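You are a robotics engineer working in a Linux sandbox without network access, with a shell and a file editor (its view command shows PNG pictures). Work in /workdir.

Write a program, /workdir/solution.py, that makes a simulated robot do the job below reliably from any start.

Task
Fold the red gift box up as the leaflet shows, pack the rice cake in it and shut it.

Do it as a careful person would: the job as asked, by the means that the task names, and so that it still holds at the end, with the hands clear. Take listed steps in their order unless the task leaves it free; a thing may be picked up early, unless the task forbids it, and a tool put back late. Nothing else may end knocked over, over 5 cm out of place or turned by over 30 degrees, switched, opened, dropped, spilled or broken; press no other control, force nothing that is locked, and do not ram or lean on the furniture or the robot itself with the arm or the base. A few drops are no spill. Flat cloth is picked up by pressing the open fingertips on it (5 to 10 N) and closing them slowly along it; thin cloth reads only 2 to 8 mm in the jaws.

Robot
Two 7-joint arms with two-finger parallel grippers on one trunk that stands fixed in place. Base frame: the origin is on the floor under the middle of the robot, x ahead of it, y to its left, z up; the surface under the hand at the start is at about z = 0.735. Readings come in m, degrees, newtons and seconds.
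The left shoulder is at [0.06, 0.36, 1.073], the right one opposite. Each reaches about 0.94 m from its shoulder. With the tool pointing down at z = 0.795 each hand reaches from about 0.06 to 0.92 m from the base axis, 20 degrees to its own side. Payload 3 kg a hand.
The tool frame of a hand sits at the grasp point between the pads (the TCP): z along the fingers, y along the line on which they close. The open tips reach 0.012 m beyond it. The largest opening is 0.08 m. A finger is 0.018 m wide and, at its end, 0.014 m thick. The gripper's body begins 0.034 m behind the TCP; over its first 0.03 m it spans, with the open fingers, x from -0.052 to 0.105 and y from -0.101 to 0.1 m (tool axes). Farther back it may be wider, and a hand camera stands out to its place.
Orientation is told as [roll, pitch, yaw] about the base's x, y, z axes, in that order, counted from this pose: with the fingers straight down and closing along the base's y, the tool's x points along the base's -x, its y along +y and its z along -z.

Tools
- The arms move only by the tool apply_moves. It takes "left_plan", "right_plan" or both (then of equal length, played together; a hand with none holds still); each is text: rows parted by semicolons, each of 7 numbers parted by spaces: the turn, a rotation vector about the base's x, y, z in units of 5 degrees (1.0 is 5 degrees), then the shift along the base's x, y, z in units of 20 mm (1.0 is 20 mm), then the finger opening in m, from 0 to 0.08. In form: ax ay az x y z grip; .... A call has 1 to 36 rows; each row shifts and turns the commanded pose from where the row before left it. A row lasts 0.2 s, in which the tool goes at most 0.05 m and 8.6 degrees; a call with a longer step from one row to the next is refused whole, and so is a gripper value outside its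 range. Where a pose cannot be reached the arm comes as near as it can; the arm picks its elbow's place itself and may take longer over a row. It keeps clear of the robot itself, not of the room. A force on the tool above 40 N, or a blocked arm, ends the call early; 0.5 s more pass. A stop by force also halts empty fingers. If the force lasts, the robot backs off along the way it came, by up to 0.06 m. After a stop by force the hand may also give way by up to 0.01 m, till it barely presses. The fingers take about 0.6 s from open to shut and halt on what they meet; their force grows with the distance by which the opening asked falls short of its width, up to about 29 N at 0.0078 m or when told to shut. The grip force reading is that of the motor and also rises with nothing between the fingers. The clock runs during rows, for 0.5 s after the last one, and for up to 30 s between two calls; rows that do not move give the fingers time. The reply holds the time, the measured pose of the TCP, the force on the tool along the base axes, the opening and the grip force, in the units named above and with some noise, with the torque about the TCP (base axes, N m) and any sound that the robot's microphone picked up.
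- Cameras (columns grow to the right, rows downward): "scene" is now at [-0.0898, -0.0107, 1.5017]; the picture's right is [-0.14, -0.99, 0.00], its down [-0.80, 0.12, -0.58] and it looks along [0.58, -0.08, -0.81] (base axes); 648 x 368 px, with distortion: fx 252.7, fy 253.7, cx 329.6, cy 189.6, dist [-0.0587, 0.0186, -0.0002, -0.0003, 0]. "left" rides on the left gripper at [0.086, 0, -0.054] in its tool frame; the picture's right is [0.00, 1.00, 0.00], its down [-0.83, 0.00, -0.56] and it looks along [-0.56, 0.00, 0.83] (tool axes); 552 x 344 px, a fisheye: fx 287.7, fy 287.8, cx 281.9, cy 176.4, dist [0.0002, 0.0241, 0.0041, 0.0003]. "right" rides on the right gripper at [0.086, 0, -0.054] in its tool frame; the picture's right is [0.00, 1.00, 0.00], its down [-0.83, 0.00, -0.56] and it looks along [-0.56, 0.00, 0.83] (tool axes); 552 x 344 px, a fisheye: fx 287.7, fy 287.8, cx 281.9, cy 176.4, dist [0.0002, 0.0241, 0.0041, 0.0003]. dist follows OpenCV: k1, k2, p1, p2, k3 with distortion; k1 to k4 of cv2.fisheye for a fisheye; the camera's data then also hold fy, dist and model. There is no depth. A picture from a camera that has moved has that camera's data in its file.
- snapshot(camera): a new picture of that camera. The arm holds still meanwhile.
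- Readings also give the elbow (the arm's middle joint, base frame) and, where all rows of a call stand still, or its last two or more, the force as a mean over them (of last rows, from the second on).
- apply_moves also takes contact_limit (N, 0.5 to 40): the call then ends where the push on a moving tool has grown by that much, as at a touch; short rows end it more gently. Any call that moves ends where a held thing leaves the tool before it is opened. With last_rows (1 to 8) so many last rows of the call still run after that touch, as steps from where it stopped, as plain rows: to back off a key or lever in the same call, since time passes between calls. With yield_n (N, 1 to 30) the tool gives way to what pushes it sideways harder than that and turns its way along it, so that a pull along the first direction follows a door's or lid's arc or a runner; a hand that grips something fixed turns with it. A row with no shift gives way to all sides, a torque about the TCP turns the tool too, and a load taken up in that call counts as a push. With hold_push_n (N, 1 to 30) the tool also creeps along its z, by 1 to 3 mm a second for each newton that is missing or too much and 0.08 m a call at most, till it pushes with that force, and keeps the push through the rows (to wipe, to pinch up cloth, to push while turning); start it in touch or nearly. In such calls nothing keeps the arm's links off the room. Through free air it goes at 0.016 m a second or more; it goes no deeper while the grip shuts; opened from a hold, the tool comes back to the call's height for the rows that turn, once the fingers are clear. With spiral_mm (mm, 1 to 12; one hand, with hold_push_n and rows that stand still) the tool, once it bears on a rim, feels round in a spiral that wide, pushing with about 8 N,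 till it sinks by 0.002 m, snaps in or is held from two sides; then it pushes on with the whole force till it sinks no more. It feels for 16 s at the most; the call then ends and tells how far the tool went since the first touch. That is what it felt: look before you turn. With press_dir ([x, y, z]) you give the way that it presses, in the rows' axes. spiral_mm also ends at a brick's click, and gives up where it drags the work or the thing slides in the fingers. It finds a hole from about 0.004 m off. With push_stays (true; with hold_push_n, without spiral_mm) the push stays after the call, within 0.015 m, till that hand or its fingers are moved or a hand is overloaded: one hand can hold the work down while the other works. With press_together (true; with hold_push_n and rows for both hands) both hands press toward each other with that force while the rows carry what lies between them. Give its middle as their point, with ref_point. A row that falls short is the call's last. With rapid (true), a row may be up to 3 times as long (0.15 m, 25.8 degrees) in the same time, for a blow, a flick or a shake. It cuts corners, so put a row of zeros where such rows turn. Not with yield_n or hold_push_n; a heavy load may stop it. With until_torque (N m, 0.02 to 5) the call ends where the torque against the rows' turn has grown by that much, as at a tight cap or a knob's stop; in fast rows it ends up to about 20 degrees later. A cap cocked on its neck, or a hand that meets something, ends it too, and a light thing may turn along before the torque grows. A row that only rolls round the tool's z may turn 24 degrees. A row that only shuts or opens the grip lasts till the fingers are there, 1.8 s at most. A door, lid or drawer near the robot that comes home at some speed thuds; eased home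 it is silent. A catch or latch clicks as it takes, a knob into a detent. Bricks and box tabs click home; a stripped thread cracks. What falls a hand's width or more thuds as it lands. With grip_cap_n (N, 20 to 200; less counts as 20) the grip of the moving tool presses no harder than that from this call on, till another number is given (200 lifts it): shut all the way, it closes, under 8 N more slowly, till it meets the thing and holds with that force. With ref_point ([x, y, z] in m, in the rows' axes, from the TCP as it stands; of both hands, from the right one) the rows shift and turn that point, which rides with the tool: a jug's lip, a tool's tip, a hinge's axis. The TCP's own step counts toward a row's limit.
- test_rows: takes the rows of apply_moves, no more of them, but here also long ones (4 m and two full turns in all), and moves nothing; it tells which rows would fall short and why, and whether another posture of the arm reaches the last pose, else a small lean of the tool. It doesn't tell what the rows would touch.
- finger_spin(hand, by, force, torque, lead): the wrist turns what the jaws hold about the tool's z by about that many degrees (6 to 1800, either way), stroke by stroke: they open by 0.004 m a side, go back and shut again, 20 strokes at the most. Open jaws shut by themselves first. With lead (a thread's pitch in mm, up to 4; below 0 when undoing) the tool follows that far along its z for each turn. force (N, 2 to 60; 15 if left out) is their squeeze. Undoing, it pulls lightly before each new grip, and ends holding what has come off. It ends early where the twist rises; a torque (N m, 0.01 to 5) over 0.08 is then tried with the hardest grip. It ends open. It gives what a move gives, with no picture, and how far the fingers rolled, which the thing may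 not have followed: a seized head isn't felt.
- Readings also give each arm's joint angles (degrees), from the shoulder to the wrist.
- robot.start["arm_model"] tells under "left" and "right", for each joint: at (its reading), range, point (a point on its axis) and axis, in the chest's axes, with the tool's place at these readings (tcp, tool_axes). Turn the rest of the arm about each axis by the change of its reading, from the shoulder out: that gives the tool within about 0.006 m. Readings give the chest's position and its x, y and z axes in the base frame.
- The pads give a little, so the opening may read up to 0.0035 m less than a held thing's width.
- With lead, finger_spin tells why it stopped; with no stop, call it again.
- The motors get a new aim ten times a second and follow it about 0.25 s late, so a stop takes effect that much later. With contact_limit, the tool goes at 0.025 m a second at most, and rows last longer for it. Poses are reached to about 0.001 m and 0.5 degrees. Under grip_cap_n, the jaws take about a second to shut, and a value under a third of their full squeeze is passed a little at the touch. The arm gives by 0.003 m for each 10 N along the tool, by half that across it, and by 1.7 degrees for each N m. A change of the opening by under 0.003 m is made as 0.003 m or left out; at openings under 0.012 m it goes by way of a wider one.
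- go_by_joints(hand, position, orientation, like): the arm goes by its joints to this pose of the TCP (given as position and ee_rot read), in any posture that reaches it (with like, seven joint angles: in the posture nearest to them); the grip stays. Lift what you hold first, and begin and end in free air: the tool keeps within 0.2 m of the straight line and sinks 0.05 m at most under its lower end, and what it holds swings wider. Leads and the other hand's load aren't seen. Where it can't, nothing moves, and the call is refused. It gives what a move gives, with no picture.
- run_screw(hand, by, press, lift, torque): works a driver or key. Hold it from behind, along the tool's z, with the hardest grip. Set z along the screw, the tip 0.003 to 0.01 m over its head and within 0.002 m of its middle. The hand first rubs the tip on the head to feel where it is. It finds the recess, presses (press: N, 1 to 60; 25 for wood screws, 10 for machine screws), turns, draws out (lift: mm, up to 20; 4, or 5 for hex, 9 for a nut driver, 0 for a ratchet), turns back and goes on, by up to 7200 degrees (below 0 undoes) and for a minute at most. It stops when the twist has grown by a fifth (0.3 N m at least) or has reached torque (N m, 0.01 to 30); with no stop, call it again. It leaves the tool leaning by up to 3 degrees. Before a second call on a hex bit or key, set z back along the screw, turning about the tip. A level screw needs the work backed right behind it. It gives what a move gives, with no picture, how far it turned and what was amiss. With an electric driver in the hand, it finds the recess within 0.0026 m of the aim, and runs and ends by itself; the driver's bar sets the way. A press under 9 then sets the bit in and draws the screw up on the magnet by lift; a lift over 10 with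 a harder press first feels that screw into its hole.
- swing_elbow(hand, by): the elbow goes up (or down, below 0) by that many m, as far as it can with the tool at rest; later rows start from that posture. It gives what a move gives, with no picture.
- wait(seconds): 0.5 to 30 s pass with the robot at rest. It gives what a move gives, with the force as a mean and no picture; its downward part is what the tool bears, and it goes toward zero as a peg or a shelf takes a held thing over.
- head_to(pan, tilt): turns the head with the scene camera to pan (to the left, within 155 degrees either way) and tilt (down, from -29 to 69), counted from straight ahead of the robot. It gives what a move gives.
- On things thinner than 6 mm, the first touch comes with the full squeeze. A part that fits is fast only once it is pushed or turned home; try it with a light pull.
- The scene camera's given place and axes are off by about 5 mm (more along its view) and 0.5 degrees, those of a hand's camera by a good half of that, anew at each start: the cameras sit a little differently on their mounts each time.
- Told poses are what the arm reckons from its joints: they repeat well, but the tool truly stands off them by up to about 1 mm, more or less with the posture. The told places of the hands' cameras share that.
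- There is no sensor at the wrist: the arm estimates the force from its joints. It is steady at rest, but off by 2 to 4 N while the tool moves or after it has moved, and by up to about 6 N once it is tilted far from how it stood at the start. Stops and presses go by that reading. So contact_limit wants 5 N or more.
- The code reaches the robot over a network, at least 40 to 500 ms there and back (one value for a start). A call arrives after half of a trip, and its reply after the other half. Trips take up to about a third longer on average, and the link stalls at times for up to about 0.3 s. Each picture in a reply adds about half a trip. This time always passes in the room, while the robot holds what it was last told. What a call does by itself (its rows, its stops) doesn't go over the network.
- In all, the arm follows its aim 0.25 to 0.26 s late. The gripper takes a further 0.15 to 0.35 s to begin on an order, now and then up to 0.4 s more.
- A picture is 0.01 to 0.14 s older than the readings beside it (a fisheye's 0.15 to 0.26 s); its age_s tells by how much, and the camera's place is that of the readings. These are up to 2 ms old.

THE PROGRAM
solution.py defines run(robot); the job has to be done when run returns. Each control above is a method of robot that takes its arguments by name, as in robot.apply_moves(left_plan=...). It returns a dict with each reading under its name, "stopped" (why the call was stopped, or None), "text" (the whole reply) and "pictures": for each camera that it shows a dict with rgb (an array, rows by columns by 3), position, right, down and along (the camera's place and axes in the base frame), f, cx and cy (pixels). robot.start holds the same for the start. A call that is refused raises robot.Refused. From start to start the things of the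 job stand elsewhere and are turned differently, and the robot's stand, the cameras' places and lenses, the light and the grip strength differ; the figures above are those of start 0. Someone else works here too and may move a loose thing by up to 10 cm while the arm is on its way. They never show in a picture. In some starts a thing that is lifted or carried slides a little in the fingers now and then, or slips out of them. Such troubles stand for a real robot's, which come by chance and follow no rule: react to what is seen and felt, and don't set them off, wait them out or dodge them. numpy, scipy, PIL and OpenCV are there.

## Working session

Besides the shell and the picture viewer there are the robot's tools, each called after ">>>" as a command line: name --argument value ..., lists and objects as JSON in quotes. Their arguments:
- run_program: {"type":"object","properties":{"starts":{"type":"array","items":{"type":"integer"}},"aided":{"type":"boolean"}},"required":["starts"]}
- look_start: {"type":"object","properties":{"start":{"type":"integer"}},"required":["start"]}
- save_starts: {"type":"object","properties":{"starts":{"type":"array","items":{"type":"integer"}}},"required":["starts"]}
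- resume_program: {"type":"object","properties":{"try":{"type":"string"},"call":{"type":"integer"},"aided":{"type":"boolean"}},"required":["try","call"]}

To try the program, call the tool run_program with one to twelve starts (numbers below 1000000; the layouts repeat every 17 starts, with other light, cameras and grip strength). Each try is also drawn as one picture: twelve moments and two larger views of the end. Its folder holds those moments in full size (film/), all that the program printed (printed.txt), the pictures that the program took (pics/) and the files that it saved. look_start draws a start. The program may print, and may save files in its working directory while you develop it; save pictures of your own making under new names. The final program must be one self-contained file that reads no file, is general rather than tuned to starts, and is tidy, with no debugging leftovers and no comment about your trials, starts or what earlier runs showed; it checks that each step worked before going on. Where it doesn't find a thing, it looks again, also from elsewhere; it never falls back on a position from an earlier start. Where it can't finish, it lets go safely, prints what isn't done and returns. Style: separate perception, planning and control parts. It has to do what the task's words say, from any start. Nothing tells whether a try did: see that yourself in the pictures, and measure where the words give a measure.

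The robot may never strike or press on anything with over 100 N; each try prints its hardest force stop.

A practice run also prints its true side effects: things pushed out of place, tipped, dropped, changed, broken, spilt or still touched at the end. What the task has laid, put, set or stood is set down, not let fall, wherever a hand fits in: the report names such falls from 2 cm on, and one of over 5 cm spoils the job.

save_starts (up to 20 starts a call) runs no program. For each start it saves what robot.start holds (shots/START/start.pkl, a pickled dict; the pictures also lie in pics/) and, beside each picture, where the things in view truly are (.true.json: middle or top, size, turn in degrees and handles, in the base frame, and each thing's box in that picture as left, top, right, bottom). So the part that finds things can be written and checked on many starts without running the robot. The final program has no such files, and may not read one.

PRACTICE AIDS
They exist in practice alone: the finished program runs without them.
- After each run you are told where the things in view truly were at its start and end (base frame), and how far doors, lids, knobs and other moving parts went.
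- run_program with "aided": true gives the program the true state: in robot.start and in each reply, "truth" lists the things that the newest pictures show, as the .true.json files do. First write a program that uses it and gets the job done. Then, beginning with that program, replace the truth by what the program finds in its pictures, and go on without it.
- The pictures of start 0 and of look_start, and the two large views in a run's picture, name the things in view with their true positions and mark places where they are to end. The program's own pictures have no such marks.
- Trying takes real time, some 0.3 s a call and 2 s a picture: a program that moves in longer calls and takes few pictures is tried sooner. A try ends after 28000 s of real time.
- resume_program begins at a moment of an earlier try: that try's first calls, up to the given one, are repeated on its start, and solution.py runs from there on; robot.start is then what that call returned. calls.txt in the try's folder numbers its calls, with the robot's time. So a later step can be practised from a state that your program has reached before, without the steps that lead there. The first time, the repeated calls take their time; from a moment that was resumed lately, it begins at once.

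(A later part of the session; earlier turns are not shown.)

```bash
cd /workdir && sed -n 1,330p src/b_perception.py
```

```text
# ---------------------------------------------------------------------------------------------
# Perception
# ---------------------------------------------------------------------------------------------

TABLE_TOP, BOARD = 735.0, 9.0  # the table's height, the board's thickness
CARD = 2.8
EDGE_WORTH = 30
HALF_WIDTH, HALF_LENGTH, WALL, LID = 46.5, 98.3, 59.0, 89.8
CAKE_SIZE = np.array([142.0, 43.0, 41.0])

Panel = namedtuple("Panel", "parent pivot axis outline")
Box = namedtuple("Box", "frame angles")
Cake = namedtuple("Cake", "centre yaw pitch")


def blank_panels():
    """The flat blank, parents first. A panel turns about its pivot and axis; a positive angle folds it up."""
    def across(half):
        return half + [(u, -v) for u, v in half[::-1]]
    panels = {
        "floor": Panel(None, None, None, across([(-HALF_WIDTH, HALF_LENGTH), (HALF_WIDTH, HALF_LENGTH)])),
        "front wall": Panel("floor", (-HALF_WIDTH, 0), (0, 1),
                            across([(-HALF_WIDTH, 95), (-105, 95), (-105, 10), (-95.5, 5)])),
        "back wall": Panel("floor", (HALF_WIDTH, 0), (0, -1), across([(HALF_WIDTH, 95), (105.3, 95)])),
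        "lid": Panel("back wall", (105.3, 0), (0, -1), across([(105.3, 87), (195.1, 87)])),
        "tuck flap": Panel("lid", (195.1, 0), (0, -1),
                           across([(195.1, 82), (225, 82), (234, 80), (241, 75), (245.3, 67), (246.4, 59)])),
    }
    ear = [(49.5, 95), (49.5, 132), (52.5, 136), (86.5, 136), (102.2, 111), (102.2, 95)]
    for hand, side in zip(HANDS, (1, -1)):
        for name, parent, outline in (
                ("front ear", "front wall", [(-u, v) for u, v in ear]),
                ("back ear", "back wall", ear),
                ("lid wing", "lid", [(108, 87), (110, 99), (116, 110), (125, 120), (135.5, 129), (148, 135.5),
                                     (170, 135.5), (187.3, 87)]),
                ("outer wall", "floor", [(46.4, HALF_LENGTH), (47.6, 157.4), (-47.6, 157.4), (-46.4, HALF_LENGTH)]),
                ("wall top", f"{hand} outer wall", [(43.2, 157.4), (43.2, 164.2), (-43.2, 164.2), (-43.2, 157.4)]),
                ("inner wall", f"{hand} wall top", [(43, 164.2), (40.5, 221.5), (-40.5, 221.5), (-43, 164.2)])):
            panels[f"{hand} {name}"] = Panel(parent, (0, side * outline[0][1]), (side, 0),
                                             [(u, side * v) for u, v in outline])
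    return panels


PANELS = blank_panels()
CREASES = list(PANELS)[1:]
FLAT = dict.fromkeys(CREASES, 0.0)


class Rim:
    """Points along the outlines of all panels of the flat blank."""

    def __init__(self):
        rows = []
        for owner, panel in enumerate(PANELS.values()):
            corners = np.array(panel.outline, float)
            for a, b in zip(corners, np.roll(corners, -1, 0)):
                along = (b - a) / np.linalg.norm(b - a)
                outward = np.array([along[1], -along[0]]) * np.sign(cv2.contourArea(corners.astype(np.float32), True))
                for index, point in enumerate(np.linspace(a, b, int(np.linalg.norm(b - a) / 6) + 2, endpoint=False)):
                    beyond = tuple(point + 0.5 * outward)
                    joined = [max(owner, number) for number, other in enumerate(PANELS.values())
                              if cv2.pointPolygonTest(np.float32(other.outline), beyond, False) >= 0]
                    rows.append((*point, 0, *along, 0, *outward, 0, owner, max(joined, default=0), index > 0))
        rows = np.array(rows)
        self.points, self.along, self.outward = rows[:, 0:3], rows[:, 3:6], rows[:, 6:9]
        self.owner, self.joint, self.straight = rows[:, 9].astype(int), rows[:, 10].astype(int), rows[:, 11] > 0
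        self.cut, self.edge = self.joint == 0, np.cumsum(~self.straight)
        self.splits = np.flatnonzero(np.diff(self.owner)) + 1
        lines = {"floor": set()}
        for name in CREASES:
            lines[name] = lines[PANELS[name].parent] | {name}
        self.moved_by = np.array([[crease in line for crease in CREASES] for line in lines.values()])[self.owner]


RIM = Rim()


class Shape:
    """The panels of a box where they stand in the base frame."""

    def __init__(self, box):
        placed = {"floor": (box.frame.axes, box.frame.to_base((0, 0, CARD / 2)))}
        self.creases = []
        for name in CREASES:
            panel = PANELS[name]
            axes, origin = placed[panel.parent]
            pivot, axis = np.array([*panel.pivot, 0.0]), np.array([*panel.axis, 0.0])
            folded = axes @ cv2.Rodrigues(axis * np.radians(box.angles[name]))[0]
            placed[name] = folded, origin + axes @ pivot - folded @ pivot
            self.creases.append((origin + axes @ pivot, axes @ axis))
        self.axes, self.origins = (np.array(part) for part in zip(*placed.values()))
        self.normals = self.axes[RIM.owner, :, 2]
        self.middle = self.turned(RIM.points) + self.origins[RIM.owner]
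        mitres = np.tan(np.radians([0, *(min(box.angles[name], 100) for name in CREASES)]) / 2)[RIM.joint, None]
        self.inward = (self.normals - mitres * self.turned(RIM.outward)) * CARD / 2

    def turned(self, vectors):
        return np.einsum("nij,nj->ni", self.axes[RIM.owner], vectors)

    def faces(self, place):
        """The rim points on those sides of the card that face a camera."""
        return self.middle + self.inward * np.sign(((place - self.middle) * self.normals).sum(1, keepdims=True))

    def hidden(self, place, points, owners):
        """Which points lie behind another panel."""
        hidden = np.zeros(len(points), bool)
        for index, (panel, axes, origin) in enumerate(zip(PANELS.values(), self.axes, self.origins)):
            eye, ends = (place - origin) @ axes, (points - origin) @ axes
            behind = np.flatnonzero((ends[:, 2] * np.sign(eye[2]) < 0) & (owners != index))
            spots = eye[:2] + (ends[behind, :2] - eye[:2]) * (eye[2] / (eye[2] - ends[behind, 2:]))
            corners = cv2.convexHull(np.float32(panel.outline))[:, 0]
            sides, offsets = np.roll(corners, -1, 0) - corners, spots[:, None] - corners
            hidden[behind] |= (sides[:, 0] * offsets[..., 1] > sides[:, 1] * offsets[..., 0]).all(1)
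        return hidden


def closed(layer, size):
    """The layer with its narrow gaps filled."""
    disc = cv2.getStructuringElement(cv2.MORPH_ELLIPSE, (size, size))
    return cv2.morphologyEx(np.uint8(layer), cv2.MORPH_CLOSE, disc).view(bool)


class View:
    """A picture, sorted into colours, with its camera. The mount is the camera's error: a shift and a turn."""

    def __init__(self, picture, mount):
        self.picture, self.mount = picture, mount
        self.told = np.array([picture[axis] for axis in ("right", "down", "along")])
        r, g, b = cv2.split(cv2.GaussianBlur(np.float32(picture["rgb"]), (0, 0), 0.6))
        self.tone = g - 0.47 * r
        self.red = (self.tone < 0) & (r > 14)
        self.green = (g > 0.92 * r) & (b < 0.74 * g) & (g > 14)
        self.wood = (self.tone > 0) & (b < 0.8 * g) & (r > 14) & ~self.green
        self.pale = self.wood & (g > 0.68 * r)
        self.leaf = closed(self.green, 9)  # with the strings round it
        self.card = closed(self.red, 7)  # with the gold print on it
        self.ground = self.wood & ~self.card

    @property
    def place(self):
        return np.array(self.picture["position"]) * 1000 + self.mount[:3] @ self.told

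    def project(self, points):
        picture, k = self.picture, self.picture["dist"]
        x, y, z = np.moveaxis((points - self.place) @ self.told.T @ cv2.Rodrigues(self.mount[3:])[0], -1, 0)
        if picture.get("model") == "fisheye":
            radius = np.hypot(x, y) + 1e-9
            angle = np.arctan2(radius, z)
            scale = angle * np.polyval([*k[3::-1], 1], angle ** 2) / radius
            x, y = x * scale, y * scale
        else:
            x, y = x / np.maximum(z, 1), y / np.maximum(z, 1)
            square = x * x + y * y
            scale = np.polyval([k[4], k[1], k[0], 1], square) + 2 * k[2] * y + 2 * k[3] * x
            x, y = x * scale + k[3] * square, y * scale + k[2] * square
        pixels = np.stack([picture["f"] * x + picture["cx"], picture["fy"] * y + picture["cy"]], -1)
        return np.clip(pixels, -3000, 3000).astype(np.float32)

    def read(self, layer, points):
        """A layer of the picture at a grid of points; zero outside it."""
        return cv2.remap(np.float32(layer), self.project(points), None, cv2.INTER_LINEAR)

    @property
    def pixel_area(self):
        """Of a pixel a little over the board, in square mm."""
        return (max(self.place[2] - TABLE_TOP - 30, 120) / self.picture["f"]) ** 2

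    def mask(self, polygons):
        mask = np.zeros(self.red.shape, np.uint8)
        for polygon in polygons:
            cv2.fillPoly(mask, [np.int32(polygon * 16)], 1, shift=4)
        return mask

    def within(self, layer, points):
        """The sum of a layer over the convex outline of the points, in square mm."""
        outline = cv2.convexHull(self.project(points))[:, 0]
        low, high = np.int32(outline.min(0)).clip(0), np.int32(outline.max(0) + 2).clip(0)
        patch = layer[low[1]:high[1], low[0]:high[0]]
        if not patch.size:
            return 0.0
        mask = cv2.fillConvexPoly(np.zeros(np.multiply(patch.shape, 4), np.uint8),
                                  np.int32((outline - low + 0.375) * 64), 255, shift=4)
        share = cv2.resize(mask, patch.shape[::-1], interpolation=cv2.INTER_AREA) / 255
        return (share * patch).sum() * (np.linalg.norm(points.mean(0) - self.place) / self.picture["f"]) ** 2

    def covered(self, shape):
        return self.mask(np.split(self.project(shape.faces(self.place)), RIM.splits))

    def edges(self, shape, reach):
        """Looks across the card's edges in sight for where red gives way to wood, or to the tan of a cut edge.

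        Gives the rim points found, their places, the directions across, how far out the edges lie and how surely.
        """
        faces, outward = shape.faces(self.place), shape.turned(RIM.outward)
        distance = np.linalg.norm(faces - self.place, axis=1)
        rays, pixel = (faces - self.place) / distance[:, None], distance / self.picture["f"]
        across = np.cross(shape.turned(RIM.along), rays)
        slant = np.linalg.norm(across, axis=1)
        across *= (np.sign((across * outward).sum(1)) / (slant + 1e-9))[:, None]
        beyond = faces + across * np.maximum(2.0, 2 * pixel)[:, None]
        bare = self.read(self.covered(shape), beyond[None])[0] < 0.1
        cut_shows = RIM.cut & ((outward * rays).sum(1) * CARD < -1.2 * pixel)
        chosen = np.flatnonzero(RIM.straight & (bare | cut_shows) & (distance > 35) & (slant > 0.3)
                                & (np.abs((shape.normals * rays).sum(1)) > 0.18))
        chosen = chosen[~shape.hidden(self.place, faces[chosen], RIM.owner[chosen])]
        step = np.maximum(0.8 * pixel[chosen], reach / 12)
        offsets = step[:, None] * np.arange(-14, 15)
        lines = faces[chosen, None] + offsets[..., None] * across[chosen, None]
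        tone, red, wood = (self.read(layer, lines) if len(chosen) else offsets
                           for layer in (self.tone, self.red, self.wood))
        rise = tone[:, 2:] - tone[:, :-2]
        peaks = (rise[:, 1:-1] >= rise[:, :-2]) & (rise[:, 1:-1] > rise[:, 2:])
        peaks &= (red[:, :-4] > 0.6) & (wood[:, 4:] > 0.6)
        nearness = 1 - (offsets[:, 2:-2] / np.maximum(reach, 2.5 * step)[:, None]) ** 2
        merit = np.where(peaks, np.sqrt(np.maximum(rise[:, 1:-1], 0)) * nearness, 0)
        found = np.flatnonzero(merit.max(1) > 0)
        best = merit[found].argmax(1)
        before, peak, after = (rise[found, best + index] for index in range(3))
        offset = offsets[found, best + 2] + step[found] * (after - before) / (4 * peak - 2 * after - 2 * before)
        chosen = chosen[found]
        return chosen, faces[chosen], across[chosen], offset, np.hypot(0.7, 0.5 * pixel[chosen])


def climb(score, start, strides, rounds):
    """Pattern search: each number moves by its stride for as long as the score rises, then the strides are halved."""
    best = np.array(start, float)
    top = score(best)
    for scale in 0.5 ** np.arange(rounds):
        rising = True
        while rising:
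            rising = False
            for move in np.vstack([np.diag(strides), -np.diag(strides)]) * scale:
                while (value := score(best + move)) > top:
                    best, top, rising = best + move, value, True
    return best


def overlap(box, views):
    """For each picture, how much of what the box would cover is red and how much is wood, in square mm."""
    shape, areas = Shape(box), []
    for view in views:
        covered = view.covered(shape).view(bool)
        areas.append([np.count_nonzero(covered & layer) * view.pixel_area for layer in (view.card, view.ground)])
    return np.transpose(areas)


def silhouette(box, views):
    red, wood = overlap(box, views)
    return (red - wood).sum()


def likeness(box, views):
    """How well silhouettes and edges suit the pictures; an edge point that is met counts as a patch of silhouette."""
    shape = Shape(box)
    met = sum(np.exp(-(view.edges(shape, 4)[3] / 2.5) ** 2).sum() for view in views)
    return silhouette(box, views) + EDGE_WORTH * met


def unexpected(box, guess):
    """What speaks against a box that differs from the one expected, in square mm of silhouette."""
    swept = sum(cv2.contourArea(np.float32(PANELS[crease].outline)) * abs(box.angles[crease] - guess.angles[crease])
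                for crease in CREASES)
    return swept / 200 + 20 * np.linalg.norm(box.frame.origin - guess.frame.origin)


def search_creases(box, creases, score):
    for crease in creases:
        angles = [angle for angle in box.angles[crease] + np.arange(-96, 97, 6) if -70 <= angle <= 135]
        box = max((box._replace(angles={**box.angles, crease: angle}) for angle in angles), key=score)
    return box


def search_place(box, views, span):
    """The place within a span of the expected one that suits the silhouettes best."""
    def score(move):
        return silhouette(box._replace(frame=box.frame.moved(move[0], move[1], yaw=move[2])), views)
    grid = np.arange(-span, span + 1, 30)
    u, v, yaw = climb(score, max(((u, v, 0) for u in grid for v in grid), key=score), (12, 12, 8), 3)
    return box._replace(frame=box.frame.moved(u, v, yaw=yaw))


def fit_box(box, guess, doubts, views, reaches, mounts=()):
    """Moves the box, its creases and the given camera mounts so that its edges lie where the pictures show them.

    The doubts tell how far u, v, yaw and each crease may be from the guess. Also gives how many edge points agree.
    """
    doubt = np.array([*doubts] + [3, 3, 3, 0.006, 0.006, 0.006] * len(mounts))
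    change = np.concatenate([guess.frame.from_base(box.frame.origin)[:2], [box.frame.yaw - guess.frame.yaw],
                             [box.angles[crease] - guess.angles[crease] for crease in CREASES], *mounts])
    for reach in reaches:
        shape, rates, errors, crowds = Shape(box), [], [], []
        pivots, axes = np.array(shape.creases).transpose(1, 0, 2)
        for view in views:
            chosen, points, across, offset, noise = view.edges(shape, reach)
            spin = np.cross(points - box.frame.origin, across)[:, 2:]
            folds = (np.cross(points[:, None] - pivots, across[:, None]) * axes).sum(2) * RIM.moved_by[chosen]
            camera = -np.hstack([across @ view.told.T, np.cross(points - view.place, across) @ view.told.T])
            columns = [across @ guess.frame.axes[:, :2], np.radians(spin), np.radians(folds)]
            columns += [camera * (view.mount is mount) for mount in mounts]
            rates.append(np.hstack(columns) / noise[:, None])
            errors.append(offset / noise)
            crowds.append(np.bincount(RIM.edge[chosen])[RIM.edge[chosen]])
        rates, errors, step = np.vstack(rates), np.concatenate(errors), np.zeros(len(change))
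        worth = 1 / (1 + np.concatenate(crowds) / 3)  # the points of one edge err together
        for _ in range(4):
            weighted = rates.T * worth / (1 + ((errors - rates @ step) / (0.55 * reach)) ** 2) ** 2
            trust = 1 / (doubt ** 2 + (change + step) ** 2 / 10)
            step = np.linalg.solve(weighted @ rates + np.diag(trust), weighted @ errors - trust * change)
        change += step
        box = Box(guess.frame.moved(*change[:2], yaw=change[2]),
                  {crease: guess.angles[crease] + fold for crease, fold in zip(CREASES, change[3:])})
        for mount, error in zip(mounts, change[len(doubts):].reshape(-1, 6)):
            mount[:] = error
    return box, np.count_nonzero(np.abs(errors - rates @ step) < 1.5)


def locate_box(guess, views, changed, before, play):
    """The box near its expected place, with the changed creases measured anew; None if the pictures do not show it.

    Next to the expected angles, the likeliest are those from before the last step. The play is the doubt of the place.
    """
    undone = guess._replace(angles={**guess.angles, **{crease: before[crease] for crease in changed}})
    clear = [view for view in views if np.linalg.norm(Shape(guess).middle - view.place, axis=1).min() > 50]
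    doubts = [play, play, play / 2]
    doubts += [6 if crease in changed else 3 if 8 < abs(guess.angles[crease]) < 80 else 2 for crease in CREASES]

    def merit(measure):
        return lambda box: measure(box, clear) - min(unexpected(box, guess), unexpected(box, undone) + 400)
```

```bash
cd /workdir && sed -n 330,491p src/b_perception.py
```

```text
        return lambda box: measure(box, clear) - min(unexpected(box, guess), unexpected(box, undone) + 400)

    def fitted(box):
        return fit_box(box, guess, doubts, views, (10, 6, 4, 2.5))[0]
    rough = search_creases(guess, changed, merit(silhouette))
    fits = [fitted(guess), fitted(rough)]
    for span in (0, 120):
        moved = search_creases(search_place(rough, clear, span), changed, merit(silhouette))
        fits += [fitted(moved), fitted(moved._replace(angles=undone.angles))]
        best = search_creases(max(fits, key=merit(likeness)), changed, merit(likeness))
        box, agreeing = fit_box(best, guess, doubts, views, (5, 3.5, 2.5))
        red, wood = overlap(box, clear)
        if agreeing >= 25 and np.median(wood / (red + 500)) < 0.3:
            return box
    return None


def level_grid(frame, us, vs, z):
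    return frame.to_base(np.stack(np.meshgrid(us, vs, [z], indexing="ij"), -1)[:, :, 0])


def plan_view(views, layer, frame, us, vs, z):
    """The share of the pictures that show a colour at each point of a level grid."""
    grid = level_grid(frame, us, vs, z)
    return (sum(view.read(getattr(view, layer), grid) for view in views)
            / (sum(view.read(view.red | view.wood | view.green, grid) for view in views) + 0.01))


GROUND = Frame((0, 0, TABLE_TOP + BOARD), 0)
GROUND_GRID = np.arange(100, 1100, 5.0), np.arange(-700, 700, 5.0)


def find_blank(views):
    """Matches the flat blank's outline, turned every way, with the red on the table."""
    red = plan_view(views, "red", GROUND, *GROUND_GRID, CARD)
    matches = []
    for yaw in range(-90, 91, 5):
        pattern = np.zeros((111, 111), np.float32)
        for panel in PANELS.values():
            corners = np.array(panel.outline) @ turn("z", yaw)[:2, :2].T / 5 + 55
            cv2.fillPoly(pattern, [np.int32(corners[:, ::-1].round())], 1)
        weights = 2 * pattern - cv2.dilate(pattern, np.ones((9, 9)))
        _, match, _, (column, row) = cv2.minMaxLoc(cv2.matchTemplate(red, weights, cv2.TM_CCORR))
        matches.append((match / pattern.sum(), GROUND_GRID[0][row + 55], GROUND_GRID[1][column + 55], yaw))
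    match, x, y, yaw = max(matches)
    return Box(GROUND.moved(x, y, yaw=yaw), FLAT) if match > 0.5 else None


BOARD_HALF = np.array([310.0, 275.0])


def find_board(views, blank):
    """The middle of the pale board on which the blank lies."""
    us, vs = np.arange(-400, 700, 4.0), np.arange(-500, 500, 4.0)
    paleness = 2 * plan_view(views, "pale", blank, us, vs, 0) - plan_view(views, "wood", blank, us, vs, 0)
    grid = np.stack(np.meshgrid(*(np.arange(2 - half, half, 4) for half in BOARD_HALF)))

    def score(place):
        u, v = np.tensordot(turn("z", place[2])[:2, :2], grid, 1) + place[:2, None, None]
        return cv2.remap(paleness, np.float32(v - vs[0]) / 4, np.float32(u - us[0]) / 4, cv2.INTER_LINEAR).sum()
    u, v, yaw = climb(score, (BOARD_HALF[0] - 125, 0, 0), (16, 16, 4), 4)
    return blank.moved(u, v, yaw=yaw)


CAKE_HULL = np.array([(along, girth * np.cos(angle), girth * np.sin(angle))
                      for along, girth in ((-1, 0.7), (-0.9, 1), (0.9, 1), (1, 0.7))
                      for angle in np.arange(16) * np.pi / 8]) * CAKE_SIZE / 2


def cake_hull(cake, margin=0):
    return CAKE_HULL * (1 + 2 * margin / CAKE_SIZE) @ (turn("z", cake.yaw) @ turn("y", cake.pitch)).T + cake.centre


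def resting_height(board, place, yaw):
    """A cake whose middle is off the board lies on the table, or leans on the board's edge."""
    line = board.from_base(Frame((*place, 0), yaw).to_base([(along, 0, 0) for along in range(-60, 61, 10)]))
    off_board = (np.abs(line[:, :2]) > BOARD_HALF).any(1).mean()
    return TABLE_TOP + CAKE_SIZE[2] / 2 + (BOARD / max(1, 2 * off_board) if off_board < 1 else 0)


def fit_cake(cake, views):
    """The pose nearby whose silhouettes hold the most green and the least else.

    Also gives by how many square mm the green prevails within them, less the green that is left around them.
    A picture in which something stands before the cake does not count.
    """
    layers = [2 * np.float32(view.leaf) - (view.leaf | view.wood | view.red) for view in views]

    def score(pose):
        hull = cake_hull(Cake(pose[:3], *pose[3:]))
        green = sum(max(view.within(layer, hull), 0) for view, layer in zip(views, layers))
        return green - 30 * (pose[2] - cake.centre[2]) ** 2 - 3 * pose[4] ** 2
    pose = climb(score, [*cake.centre, cake.yaw, cake.pitch], (4, 4, 4, 4, 4), 4)
    fitted = Cake(pose[:3], *pose[3:])
    around = [view.within(view.leaf, cake_hull(fitted, 20)) - view.within(view.leaf, cake_hull(fitted, 4))
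              for view in views]
    return fitted, score(pose) - sum(around)


def find_cake(views, board, near, radius):
    """Tries the cake on every patch of green that lies within a radius of a place."""
    frame = Frame((*near[:2], TABLE_TOP + (BOARD + CAKE_SIZE[2]) / 2), 0)
    offsets = np.arange(-radius - 70, radius + 70, 5.0)
    green = np.uint8(plan_view(views, "green", frame, offsets, offsets, 0) > 0.55)
    green = cv2.morphologyEx(green, cv2.MORPH_CLOSE, np.ones((3, 3)))
    patches, count = ndimage.label(green)
    fits = [(None, 2500)]
    for cells in (offsets[np.argwhere(patches == label + 1)] for label in range(count)):
        if 60 < len(cells) < 700 and np.linalg.norm(cells.mean(0)) < radius:
            place, along = near[:2] + cells.mean(0), np.linalg.eigh(np.cov(cells.T))[1][:, 1]
            yaw = np.degrees(np.arctan2(along[1], along[0]))
            fits.append(fit_cake(Cake(np.append(place, resting_height(board, place, yaw)), yaw, 0), views))
    return max(fits, key=lambda fit: fit[1])[0]


def follow_cake(views, board, cake):
    """The cake where it was last seen, or else near by."""
    fitted, score = fit_cake(cake, views)
    return fitted if score > 3000 else find_cake(views, board, cake.centre, 200)


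def cake_is_at(views, cake):
    """Whether green fills the cake's outline, but for what the fingers hide and what lies in shadow."""
    hull = cake_hull(cake)
    green = sum(view.within(view.leaf, hull) for view in views)
    return green > 0.33 * sum(view.within(np.ones_like(view.leaf), hull) for view in views)


def cake_is_inside(box, views):
    """Whether green shows in the box's mouth, and none on the rim or beside the box."""
    def green(margin):
        corners = [(u * (HALF_WIDTH + margin), v * (HALF_LENGTH + margin), WALL) for u in (-1, 1) for v in (-1, 1)]
        return sum(view.within(view.leaf, box.frame.to_base(corners)) for view in views)
    return green(6) > 1200 and green(40) < 1.15 * green(6)


def lid_is_down(box, views):
    """Whether the gold print on the lid shows in the box's mouth."""
    mouth = level_grid(box.frame, np.arange(-38, 20, 2), np.arange(-76, 77, 2), WALL + CARD)
    return np.median([view.read(view.wood, mouth).mean() for view in views]) > 0.17


class Eyes:
    """Takes pictures with all three cameras and keeps the errors of their mounts."""

    def __init__(self, arms):
        self.arms, self.mounts = arms, {camera: np.zeros(6) for camera in ("scene", *HANDS)}

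    def views(self):
        return [View(self.arms.call("snapshot", camera=camera)["pictures"][camera], mount)
                for camera, mount in self.mounts.items()]

    def calibrate(self, blank, views):
        """Fits the flat blank and the mounts together; None if the pictures do not agree on one place."""
        blank, agreeing = fit_box(blank, blank, [8, 8, 3] + [2] * len(CREASES), views, (12, 8, 5, 3, 2.5, 2.5),
                                  list(self.mounts.values()))
        red, wood = overlap(blank, views)
        if agreeing >= 600 and (wood <= 0.15 * red).all():
            return blank._replace(angles=FLAT)
        for mount in self.mounts.values():
            mount[:] = 0
        return None
```

```bash
cd /workdir && cat src/d_job.py
```

```text
# ---------------------------------------------------------------------------------------------
# The job, step by step
# ---------------------------------------------------------------------------------------------

PLAIN, MIRRORED = 1, -1  # mirrored, a plan for the right hand and side is played by the left hand on the left side
SIDE = {PLAIN: "right", MIRRORED: "left"}
TRIES = 3
ARM_STIFFNESS = 4.5  # N for each mm


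class GiveUp(Exception):
    """A step did not work however often it was tried."""


class Job:
    def __init__(self, robot):
        self.arms = Arms(robot)
        self.eyes = Eyes(self.arms)
        self.box = self.board = self.cake = None
        self.seen = FLAT
        self.moved_last = ()

    # Means that all steps share

    def now(self, side):
        return self.arms.aimed(self.box.frame.mirrored(side))

    def angle(self, crease):
        return self.box.angles[crease]

    def wall_and_lid(self):
        return self.angle("back wall"), self.angle("back wall") + self.angle("lid")

    def expect(self, angles, shift=0):
        self.box = Box(self.box.frame.moved(shift), {**self.box.angles, **angles})

    def play(self, side, beats, later=(), **options):
        """After a stop, a hand that holds the box goes back to where it began."""
        frame, before = self.box.frame.mirrored(side), self.now(side)
        hands = {hand for each in beats for hand in each.ways}
        pinching = {hand for hand in hands if self.arms.pinches(frame.hand(hand))}
        self.moved_last = [frame.hand(hand) for hand in hands]
        try:
            self.arms.play(frame, beats, later, **options)
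        except Trouble:
            pinching = {hand for hand in pinching if self.arms.pinches(frame.hand(hand))}
            holders = {hand: before[hand] for hand in HANDS if hand not in hands or hand in pinching}
            if holders:
                self.arms.play(frame, [beat(FOLD, **holders)])
            raise

    def within_reach(self, side, plans):
        """The first of the plans that stretches neither arm, else the one that stretches them least."""
        frame = self.box.frame.mirrored(side)

        def stretch(plan):
            return max(self.arms.arm[frame.hand(hand)].stretch(frame.pose_to_base(pose)) for each in plan
                       for hand, way in each.ways.items() for pose in way)
        return min(plans, key=lambda plan: max(stretch(plan), 1))

    def bear_down(self, side, hand, force):
        """A hand that touches the card sinks or rises until it presses with about that force."""
        missing = force - self.arms.force(self.box.frame.mirrored(side).hand(hand))[2]
        if abs(missing) > 3:
            self.play(side, bear_down(self.now(side), hand, np.clip(missing / ARM_STIFFNESS, -3, 3.5)))

    def back_off(self):
        free = [hand for hand in self.moved_last if not self.arms.pinches(hand)]
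        for plan in (draw_back, stand_up) if free else ():
            with contextlib.suppress(Trouble):
                self.arms.play(GROUND, plan(self.arms.aimed(GROUND), free))
                return

    def park_hands(self):
        for side in (PLAIN, MIRRORED):
            self.play(side, park(self.now(side)))

    def mend_postures(self):
        """An idle arm that has got into a cramped posture takes up a roomy one on the way down to its parking place."""
        for side, hand in SIDE.items():
            now = self.now(side)
            idle = now["right"].point[2] > 70 and not self.arms.pinches(hand) and not hold_now(self.now(PLAIN))
            if idle and self.arms.is_cramped(hand):
                with contextlib.suppress(Trouble):
                    self.play(side, park(now, 120))
                    self.arms.spread_elbow(hand, self.box.frame.mirrored(side).pose_to_base(PARKED))

    def look(self, changed=()):
        """Measures the box anew; if it is not to be made out, again from farther off."""
        for _ in range(TRIES):
            held = any(map(self.arms.pinches, HANDS))
            box = locate_box(self.box, self.eyes.views(), changed, self.seen, 1.2 if held else 3)
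            if box:
                self.box, self.seen = box, box.angles
                return
            self.back_off()
        raise GiveUp("the box is not to be seen")

    def attempt(self, what, step, *arguments):
        """Repeats a step until it tells that it has worked."""
        for _ in range(TRIES):
            if self.board:
                self.mend_postures()
            try:
                if step(*arguments):
                    return
                print(f"Trying to {what}: it has not worked yet.")
            except Trouble as trouble:
                print(f"Trying to {what}: {trouble}.")
                self.back_off()
                if self.board:
                    self.look([crease for crease in ("front wall", "back wall", "lid") if self.angle(crease) < 80])
        raise GiveUp(f"could not {what}")

    def folded(self, crease, expected, least):
        """Looks whether a crease has been folded far enough."""
        self.expect({crease: expected})
        self.look([crease])
        return (self.angle(crease) - least) * (expected - least) >= 0

    def hold(self, side, hand, plan):
        """Unless the hand pinches card already, it takes hold by the plan."""
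        def take():
            self.play(side, plan(self.now(side)))
            if not self.arms.pinches(holder):
                raise Trouble("the jaws are empty")
            return True
        holder = self.box.frame.mirrored(side).hand(hand)
        if not self.arms.pinches(holder):
            self.attempt("take hold of the box", take)

    def hold_front_wall(self, side=PLAIN):
        self.hold(side, "left", lambda now: take_front_wall(now, self.angle("front wall")))

    def hold_right_wall(self):
        self.hold(PLAIN, "right", lambda _: clamp_side())

    def hold_left_wall(self):
        self.hold(PLAIN, "left", take_side_wall)

    def hold_lid(self, low):
        self.hold(MIRRORED, "left", lambda now: take_lid(now, *self.wall_and_lid(), low))

    def regrip_lid(self, changed, low):
        """Lets the box settle on the board before it is measured."""
        self.play(MIRRORED, set_gap(self.now(MIRRORED), "left", 30))
        self.look(changed)
        self.play(MIRRORED, retake_lid(*self.wall_and_lid(), low))

    # Finding things and making room

    def survey(self):
        blank = find_blank(self.eyes.views())
        if not blank:
            pan, tilt = self.arms.reply["head pan, tilt"]
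            self.arms.call("head_to", pan=-20 * np.sign(pan), tilt=tilt)
            self.arms.play(GROUND.moved(420, -120), survey(0))
            return False
        self.box, views = blank, []
        for view in (0, 1):
            self.play(PLAIN, survey(view))
            views += self.eyes.views()
        blank = self.eyes.calibrate(find_blank(views) or blank, views)
        if blank:
            self.box, self.board = blank, find_board(views, blank.frame)
            self.cake = find_cake(views, self.board, self.board.origin, 560)
        return bool(blank)

    def search_cake(self):
        """The left hand looks down where the cake was last seen, then round about."""
        if self.now(PLAIN)["right"].point[1] > -100:
            self.play(PLAIN, clear_off(self.now(PLAIN)))
        guess = self.cake or Cake(self.board.to_base((-60, BOARD_HALF[1], 20)), self.board.yaw, 0)
        first = steering(self.board, guess)[0]
        others = [Frame(first.origin + (x, y, 0), -90) for x, y in ((-120, 60), (-60, -150), (-140, -330))]
        for frame in (first, *others):
            self.arms.play(frame, over_cake(self.arms.aimed(frame), 200))
            cake = find_cake(self.eyes.views(), self.board, frame.origin, 260)
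            if cake:
                self.cake = cake
                return
        raise GiveUp("the rice cake is not to be seen")

    def make_room(self):
        for hand in HANDS:
            self.arms.spread_elbow(hand, self.arms.aim[hand])
        self.attempt("find the flat box", self.survey)
        self.attempt("line the rice cake up", self.line_cake_up)
        if not choose_workplace(self.board, self.cake):
            self.attempt("move the rice cake aside", self.move_cake_aside)
        self.play(PLAIN, survey(1))
        self.look()

    def move_cake_aside(self):
        place = choose_cake_place(self.board, self.workplace())
        end = hold_of(self.box.frame, place)
        start = hold_now(self.now(PLAIN)) or self.take_cake(lambda hold: slide_cake(hold, end))
        self.play(PLAIN, slide_cake(start, end))
        self.cake = place
        self.search_cake()
        return np.linalg.norm(self.cake.centre - place.centre) < 30

    def workplace(self):
        return choose_workplace(self.board, self.cake) or choose_workplace(self.board) or self.board.moved(-160)

    # Leaflet step 2: front and back wall

    def fold_long_walls(self):
        side = MIRRORED if self.box.frame.yaw > 20 else PLAIN
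        self.attempt("ease the back crease", self.ease_back_crease, side)
        self.attempt("fold the front wall", self.fold_front_wall, side)
        self.attempt("fold the back wall", self.fold_back_wall, side)
        self.attempt("bring the box to the workplace", self.carry_box, side)
        if side == MIRRORED:
            self.play(side, let_go_front(self.now(side)))
            self.look()

    def overhang(self):
        return -BOARD_HALF[0] - self.board.from_base(self.box.frame.to_base((-HALF_WIDTH - WALL, 0, 0)))[0]

    def slide_to_edge(self):
        distance = 22 - self.overhang()
        choices = (WING_EDGE, WING_EDGE), (WING_EDGE, FLAP_EDGE), (FLAP_EDGE, WING_EDGE)
        self.play(PLAIN, self.within_reach(PLAIN, [slide_forward(distance, *edges) for edges in choices]))
        self.expect({}, -distance)
        self.look()
        return self.overhang() > 12

    def offer_front_edge(self, side):
        """A pad only gets under the front edge where that overhangs the board, which may be close to the trunk."""
        if self.overhang() < 12 and self.angle("front wall") < 12:
            self.attempt("slide the blank over the board's edge", self.slide_to_edge)
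        if self.now(side)["left"].gap > SCOOP_GAP:
            self.play(side, set_gap(self.now(side), "left", SCOOP_GAP))

    def press_blank(self, side, u, force):
        self.play(side, touch_blank(self.now(side), u))
        self.bear_down(side, "right", force)

    def ease_back_crease(self, side):
        self.offer_front_edge(side)
        self.press_blank(side, 70, 22)
        self.play(side, ease_back_crease(self.now(side)))
        self.press_blank(side, 12, 27)
        self.play(side, leave_front_edge())
        self.expect({"front wall": 0}, 3)
        return self.folded("back wall", 11, 6)

    def fold_front_wall(self, side):
        self.offer_front_edge(side)
        if self.now(side)["right"].point[2] > 25:
            self.press_blank(side, 12, 27)
        self.play(side, fold_front_wall(self.now(side)))
        self.expect({"back wall": 11}, 2)
        return self.folded("front wall", 64, 48)

    def fold_back_wall(self, side):
        self.play(side, hold_side_flap())
        self.bear_down(side, "left", 18)
        wall = max(self.angle("back wall"), 11)
        plans = [fold_back_wall(self.now(side), wall, v, gap) for v, gap in ((10, 76), (-32, 40))]
        self.play(side, self.within_reach(side, plans))
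        self.expect({}, -6)
        return self.folded("back wall", 61, 46)

    def carry_box(self, side):
        self.hold_front_wall(side)
        frame, target = self.box.frame.mirrored(side), self.workplace()
        self.play(side, carry(self.now(side), *frame.from_base(target.origin)[:2], side * (target.yaw - frame.yaw)))
        self.box = self.box._replace(frame=target)
        self.look()
        return np.linalg.norm(self.box.frame.origin - target.origin) < 15 and abs(self.box.frame.yaw - target.yaw) < 6

    # Leaflet steps 3 and 4: ears and outer walls

    def fold_ears(self):
        for end in ("back", "front"):
            self.attempt(f"fold the right {end} ear", self.fold_ear, PLAIN, end)
        self.change_hold_to_lid()
        for end in ("front", "back"):
            self.attempt(f"fold the left {end} ear", self.fold_ear, MIRRORED, end)
        self.play(MIRRORED, let_go_lid(self.now(MIRRORED)))
        self.play(PLAIN, park(self.now(PLAIN)))
        self.look(["back wall", "front wall"])

    def raise_outer_walls(self):
        self.attempt("raise the right side", self.raise_side, PLAIN)
        self.expect({"back wall": self.angle("back wall") + 3})
        self.change_hold_to_lid()
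        self.attempt("raise the left side", self.raise_side, MIRRORED)

    def change_hold_to_lid(self):
        self.hold_lid(low=False)
        self.play(PLAIN, let_go_front(self.now(PLAIN)))
        self.look()

    def hold_for_side(self, side):
        if side == PLAIN:
            self.hold_front_wall()
        else:
            self.hold_lid(low=False)

    def fold_ear(self, side, end):
        self.hold_for_side(side)
        self.play(side, fold_ear(1 if end == "back" else -1, self.angle(f"{end} wall") + 1))
        self.expect({"back wall": min(self.angle("back wall"), 53)})
        return self.folded(f"{SIDE[side]} {end} ear", 70, 48)

    def raise_side(self, side):
        self.hold_for_side(side)
        self.play(side, raise_side(self.now(side), *{PLAIN: (224, 4), MIRRORED: (98, 6.5)}[side]))
        return self.folded(f"{SIDE[side]} outer wall", 45, 32)

    # Leaflet step 5: inner walls

    def fold_double_walls(self):
        self.attempt("set the front and back wall upright", self.bar_left_side)
        self.attempt("fold the right double wall", self.fold_double_wall, PLAIN)
        self.hold_lid(low=True)
        self.lift_bar()
        self.attempt("fold the left double wall", self.fold_double_wall, MIRRORED)

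    def bar_left_side(self):
        """The left palm holds the left flap over the ears, and so both long walls, while the right side is folded."""
        self.hold_lid(low=False)
        if self.angle("left wall top") > 70:
            self.lift_bar()
        self.attempt("right the back wall", self.right_back_wall)
        self.play(MIRRORED, bar_side(self.now(MIRRORED)))
        self.play(MIRRORED, let_go_lid(self.now(MIRRORED)))
        self.play(PLAIN, park(self.now(PLAIN)))
        self.expect({"front wall": 84, "back wall": 85, "lid": 0, "right outer wall": 18,
                     "left outer wall": 90, "left wall top": 90, "left front ear": 90, "left back ear": 90}, 15)
        self.look(["back wall", "front wall", "right outer wall"])
        return min(self.angle("front wall"), self.angle("back wall")) > 72

    def right_back_wall(self):
        self.hold_lid(low=False)
        self.play(MIRRORED, swing_lid(self.now(MIRRORED), 85 - self.angle("back wall")))
        self.expect({"lid": 4}, -5)
        return self.folded("back wall", 80, 66)

    def lift_bar(self):
        self.play(MIRRORED, lift_bar(self.now(MIRRORED)))
        self.expect({"left outer wall": 47, "left wall top": 54, "left front ear": 83})
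        self.regrip_lid(["left outer wall"], low=True)

    def fold_double_wall(self, side):
        outer, top, inner = (f"{SIDE[side]} {part}" for part in ("outer wall", "wall top", "inner wall"))
        if side == MIRRORED:
            self.hold_lid(low=True)
        self.arms.heard = ""
        with contextlib.suppress(Trouble):
            self.play(side, roll_side(side == PLAIN or self.angle(outer) < 34))
            self.latch(side)
        latched = "click" in self.arms.heard
        if latched:
            self.expect({outer: 90, top: 82, inner: 98, f"{SIDE[side]} front ear": 90, f"{SIDE[side]} back ear": 90,
                         "front wall": 88, "back wall": 88})
            if side == MIRRORED:
                self.play(side, let_go_lid(self.now(side)))
        self.play(side, leave_side(self.now(side)))
        self.look([] if latched else [outer, top, inner])
        return latched

    def latch(self, side):
        """The tab lies over its slot when the double wall is squeezed just flat; a harder squeeze keeps it up."""
        hand, asked = SIDE[side], 7.0
        self.play(side, seat_side())
        for _ in range(7):
            self.play(side, squeeze_side(asked, 21))
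            gap, grip = self.arms.gap(hand), self.arms.grip(hand)
            if gap < DOUBLE_WALL - 1.5:
                return
            for stroke in (press_side(asked, 10.5), squeeze_side(asked, 13)):
                if "click" not in self.arms.heard:
                    self.play(side, stroke)
            if "click" in self.arms.heard:
                self.play(side, squeeze_side(0, 20))
                return
            stiffness = np.clip(grip / max(gap - asked, 0.5), 2, 8)
            asked = max(DOUBLE_WALL - (10 if gap < DOUBLE_WALL + 0.5 else max(12, grip + 3)) / stiffness, 0)

    # The rice cake

    def open_lid(self):
        self.attempt("fold the left lid wing", self.fold_wing, MIRRORED)
        self.attempt("bend the lid back", self.push_lid_back)
        self.play(PLAIN, leave_side(self.now(PLAIN)))
        self.look()

    def push_lid_back(self):
        self.hold_right_wall()
        self.play(MIRRORED, push_lid_back(self.now(MIRRORED), self.angle("back wall")))
        return self.folded("lid", -53, -38)

    def check_cake(self):
        """Looks whether the cake still lies where the hands are going."""
        cake = follow_cake(self.eyes.views(), self.board, self.cake)
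        if not cake or np.linalg.norm(cake.centre - self.cake.centre) > 12:
            self.cake = cake or self.cake
            raise Trouble("the rice cake is no longer where it was")
        self.cake = cake._replace(centre=(cake.centre + self.cake.centre) / 2)

    def line_cake_up(self):
        self.search_cake()
        if not lies_ready(self.board, self.cake):
            self.steer_cake()
            self.search_cake()
        return lies_ready(self.board, self.cake)

    def steer_cake(self):
        self.moved_last = ["left"]
        frame = steering(self.board, self.cake)[0]
        self.arms.play(frame, over_cake(self.arms.aimed(frame), 80))
        self.check_cake()
        frame, swing = steering(self.board, self.cake)
        place = cake_in_lane(self.board, self.board.from_base(frame.origin)[0])
        plan = steer_cake(swing, frame.from_base(place.centre)[:2])
        self.arms.play(frame, over_cake(self.arms.aimed(frame), 60), astride_cake() + plan)
        self.arms.play(frame, astride_cake(), contact_limit=6)
        self.check_cake()
        self.arms.play(frame, plan)
        self.cake = place

    def take_cake(self, onward):
        """Both hands take the cake by its ends, with their elbows placed for the plan that goes on from that hold."""
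        self.attempt("line the rice cake up", self.line_cake_up)
        for flight in over_cake_ends(self.now(PLAIN), hold_of(self.box.frame, self.cake)):
            self.play(PLAIN, [flight])
        self.check_cake()
        hold = hold_of(self.box.frame, self.cake)
        self.play(PLAIN, [fly(**cake_ends(hold, CLEAR_SPAN, 35))], take_cake_ends(hold) + onward(hold))
        self.play(PLAIN, beside_cake_ends(hold), contact_limit=6)
        self.check_cake()
        self.play(PLAIN, take_cake_ends(hold))
        return hold

    def pack_cake(self):
        self.attempt("pack the rice cake", self.lay_cake)

    def lay_cake(self):
        start = hold_now(self.now(PLAIN)) or self.take_cake(lambda hold: bring_cake(hold) + lay_cake())
        self.play(PLAIN, bring_cake(start))
        if cake_is_at(self.eyes.views(), held_cake(self.box.frame, OVER_BOX)):
            self.play(PLAIN, lay_cake())
        self.play(PLAIN, clear_off(self.now(PLAIN)))
        self.park_hands()
        self.look()
        return cake_is_inside(self.box, self.eyes.views())

    def put_cake_back(self):
        start, end = hold_now(self.now(PLAIN)), hold_of(self.box.frame, self.cake)
        with contextlib.suppress(Trouble):
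            self.play(PLAIN, return_cake(start, end), contact_limit=8)
        self.play(PLAIN, release_cake(hold_now(self.now(PLAIN)) or end))

    # Leaflet steps 6 and 7: wings, tuck flap and lid

    def fold_lid_flaps(self):
        self.attempt("right the lid", self.right_lid)
        self.attempt("fold the tuck flap", self.fold_tuck)
        self.hold_left_wall()
        self.play(MIRRORED, let_go_lid(self.now(MIRRORED)))
        self.look(["lid"])
        self.attempt("fold the right lid wing", self.fold_wing, PLAIN)
        self.play(PLAIN, park(self.now(PLAIN)))
        self.play(MIRRORED, leave_side(self.now(MIRRORED)))
        self.look(["lid"])

    def right_lid(self):
        self.hold_lid(low=True)
        self.play(MIRRORED, set_lid(self.now(MIRRORED), *self.wall_and_lid(), [(88, 103), (88, 85)]))
        return self.folded("lid", -2, -15)

    def fold_tuck(self):
        self.hold_lid(low=True)
        self.play(PLAIN, fold_tuck(*self.wall_and_lid()))
        return self.folded("tuck flap", 66, 48)

    def fold_wing(self, side):
        if side == PLAIN:
            self.hold_left_wall()
        else:
            self.hold_right_wall()
        wall, lid = self.wall_and_lid()
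        self.play(side, fold_wing(self.now(side), wall, lid + 3))
        self.expect({"lid": self.angle("lid") - 7 * (side == PLAIN)})
        return self.folded(f"{SIDE[side]} lid wing", 74, 52)

    def shut_lid(self):
        self.attempt("shut the lid", self.close_lid)

    def close_lid(self):
        if self.angle("lid") < 24:
            self.attempt("guide the wings into the box", self.guide_wings)
        if self.angle("lid") < 62:
            self.tuck_flap_in()
        if not self.lid_stays_down():
            return False
        self.play(MIRRORED, press_lid_home())
        return self.lid_stays_down() and self.angle("lid") > 85.5

    def guide_wings(self):
        wall, lid = self.wall_and_lid()
        self.play(PLAIN, take_wings(wall, lid) + wings_in(wall, lid) + crease_lid(wall))
        self.expect({"left lid wing": 87, "right lid wing": 87, "tuck flap": 63}, -4)
        return self.folded("lid", 35, 24)

    def tuck_flap_in(self):
        self.play(MIRRORED, hold_wall_top())
        if self.angle("lid") < 40:
            self.expect({"lid": 41}, 3)
        self.look()
        wall, lid = self.wall_and_lid()
        fold = min(self.angle("tuck flap"), 64)
        self.play(MIRRORED, take_ridge(wall, lid, fold) + lower_lid(wall) + tuck_in(wall) + press_lid())

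    def lid_stays_down(self):
        """With both hands clear, the lid springs up again unless its flap is in the box."""
        self.park_hands()
        self.expect({"lid": 90, "tuck flap": 88})
        self.look(["lid"])
        down = lid_is_down(self.box, self.eyes.views())
        if not down:
            self.expect({"lid": 46, "tuck flap": 48})
        return down

    def let_go(self):
        if self.cake and hold_now(self.now(PLAIN)):
            self.put_cake_back()
        now = self.arms.aimed(GROUND)
        self.arms.play(GROUND, [beat(**{hand: now[hand]._replace(gap=max(now[hand].gap, 24)) for hand in HANDS})])
        for _ in range(2):
            self.arms.play(GROUND, draw_back(self.arms.aimed(GROUND), HANDS))


def run(robot):
    job = Job(robot)
    stages = [("finding the things", job.make_room),
              ("front and back wall", job.fold_long_walls),
              ("ears", job.fold_ears),
              ("outer walls", job.raise_outer_walls),
              ("inner walls", job.fold_double_walls),
              ("opening the lid", job.open_lid),
              ("packing the rice cake", job.pack_cake),
              ("lid wings and tuck flap", job.fold_lid_flaps),
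              ("shutting the lid", job.shut_lid)]
    for index, (_, stage) in enumerate(stages):
        try:
            stage()
        except (GiveUp, Trouble) as reason:
            print(f"Stopped: {reason}. Not done: {', '.join(name for name, _ in stages[index:])}.")
            with contextlib.suppress(Trouble):
                job.let_go()
            return
    print("The box is folded, packed and shut.")
```

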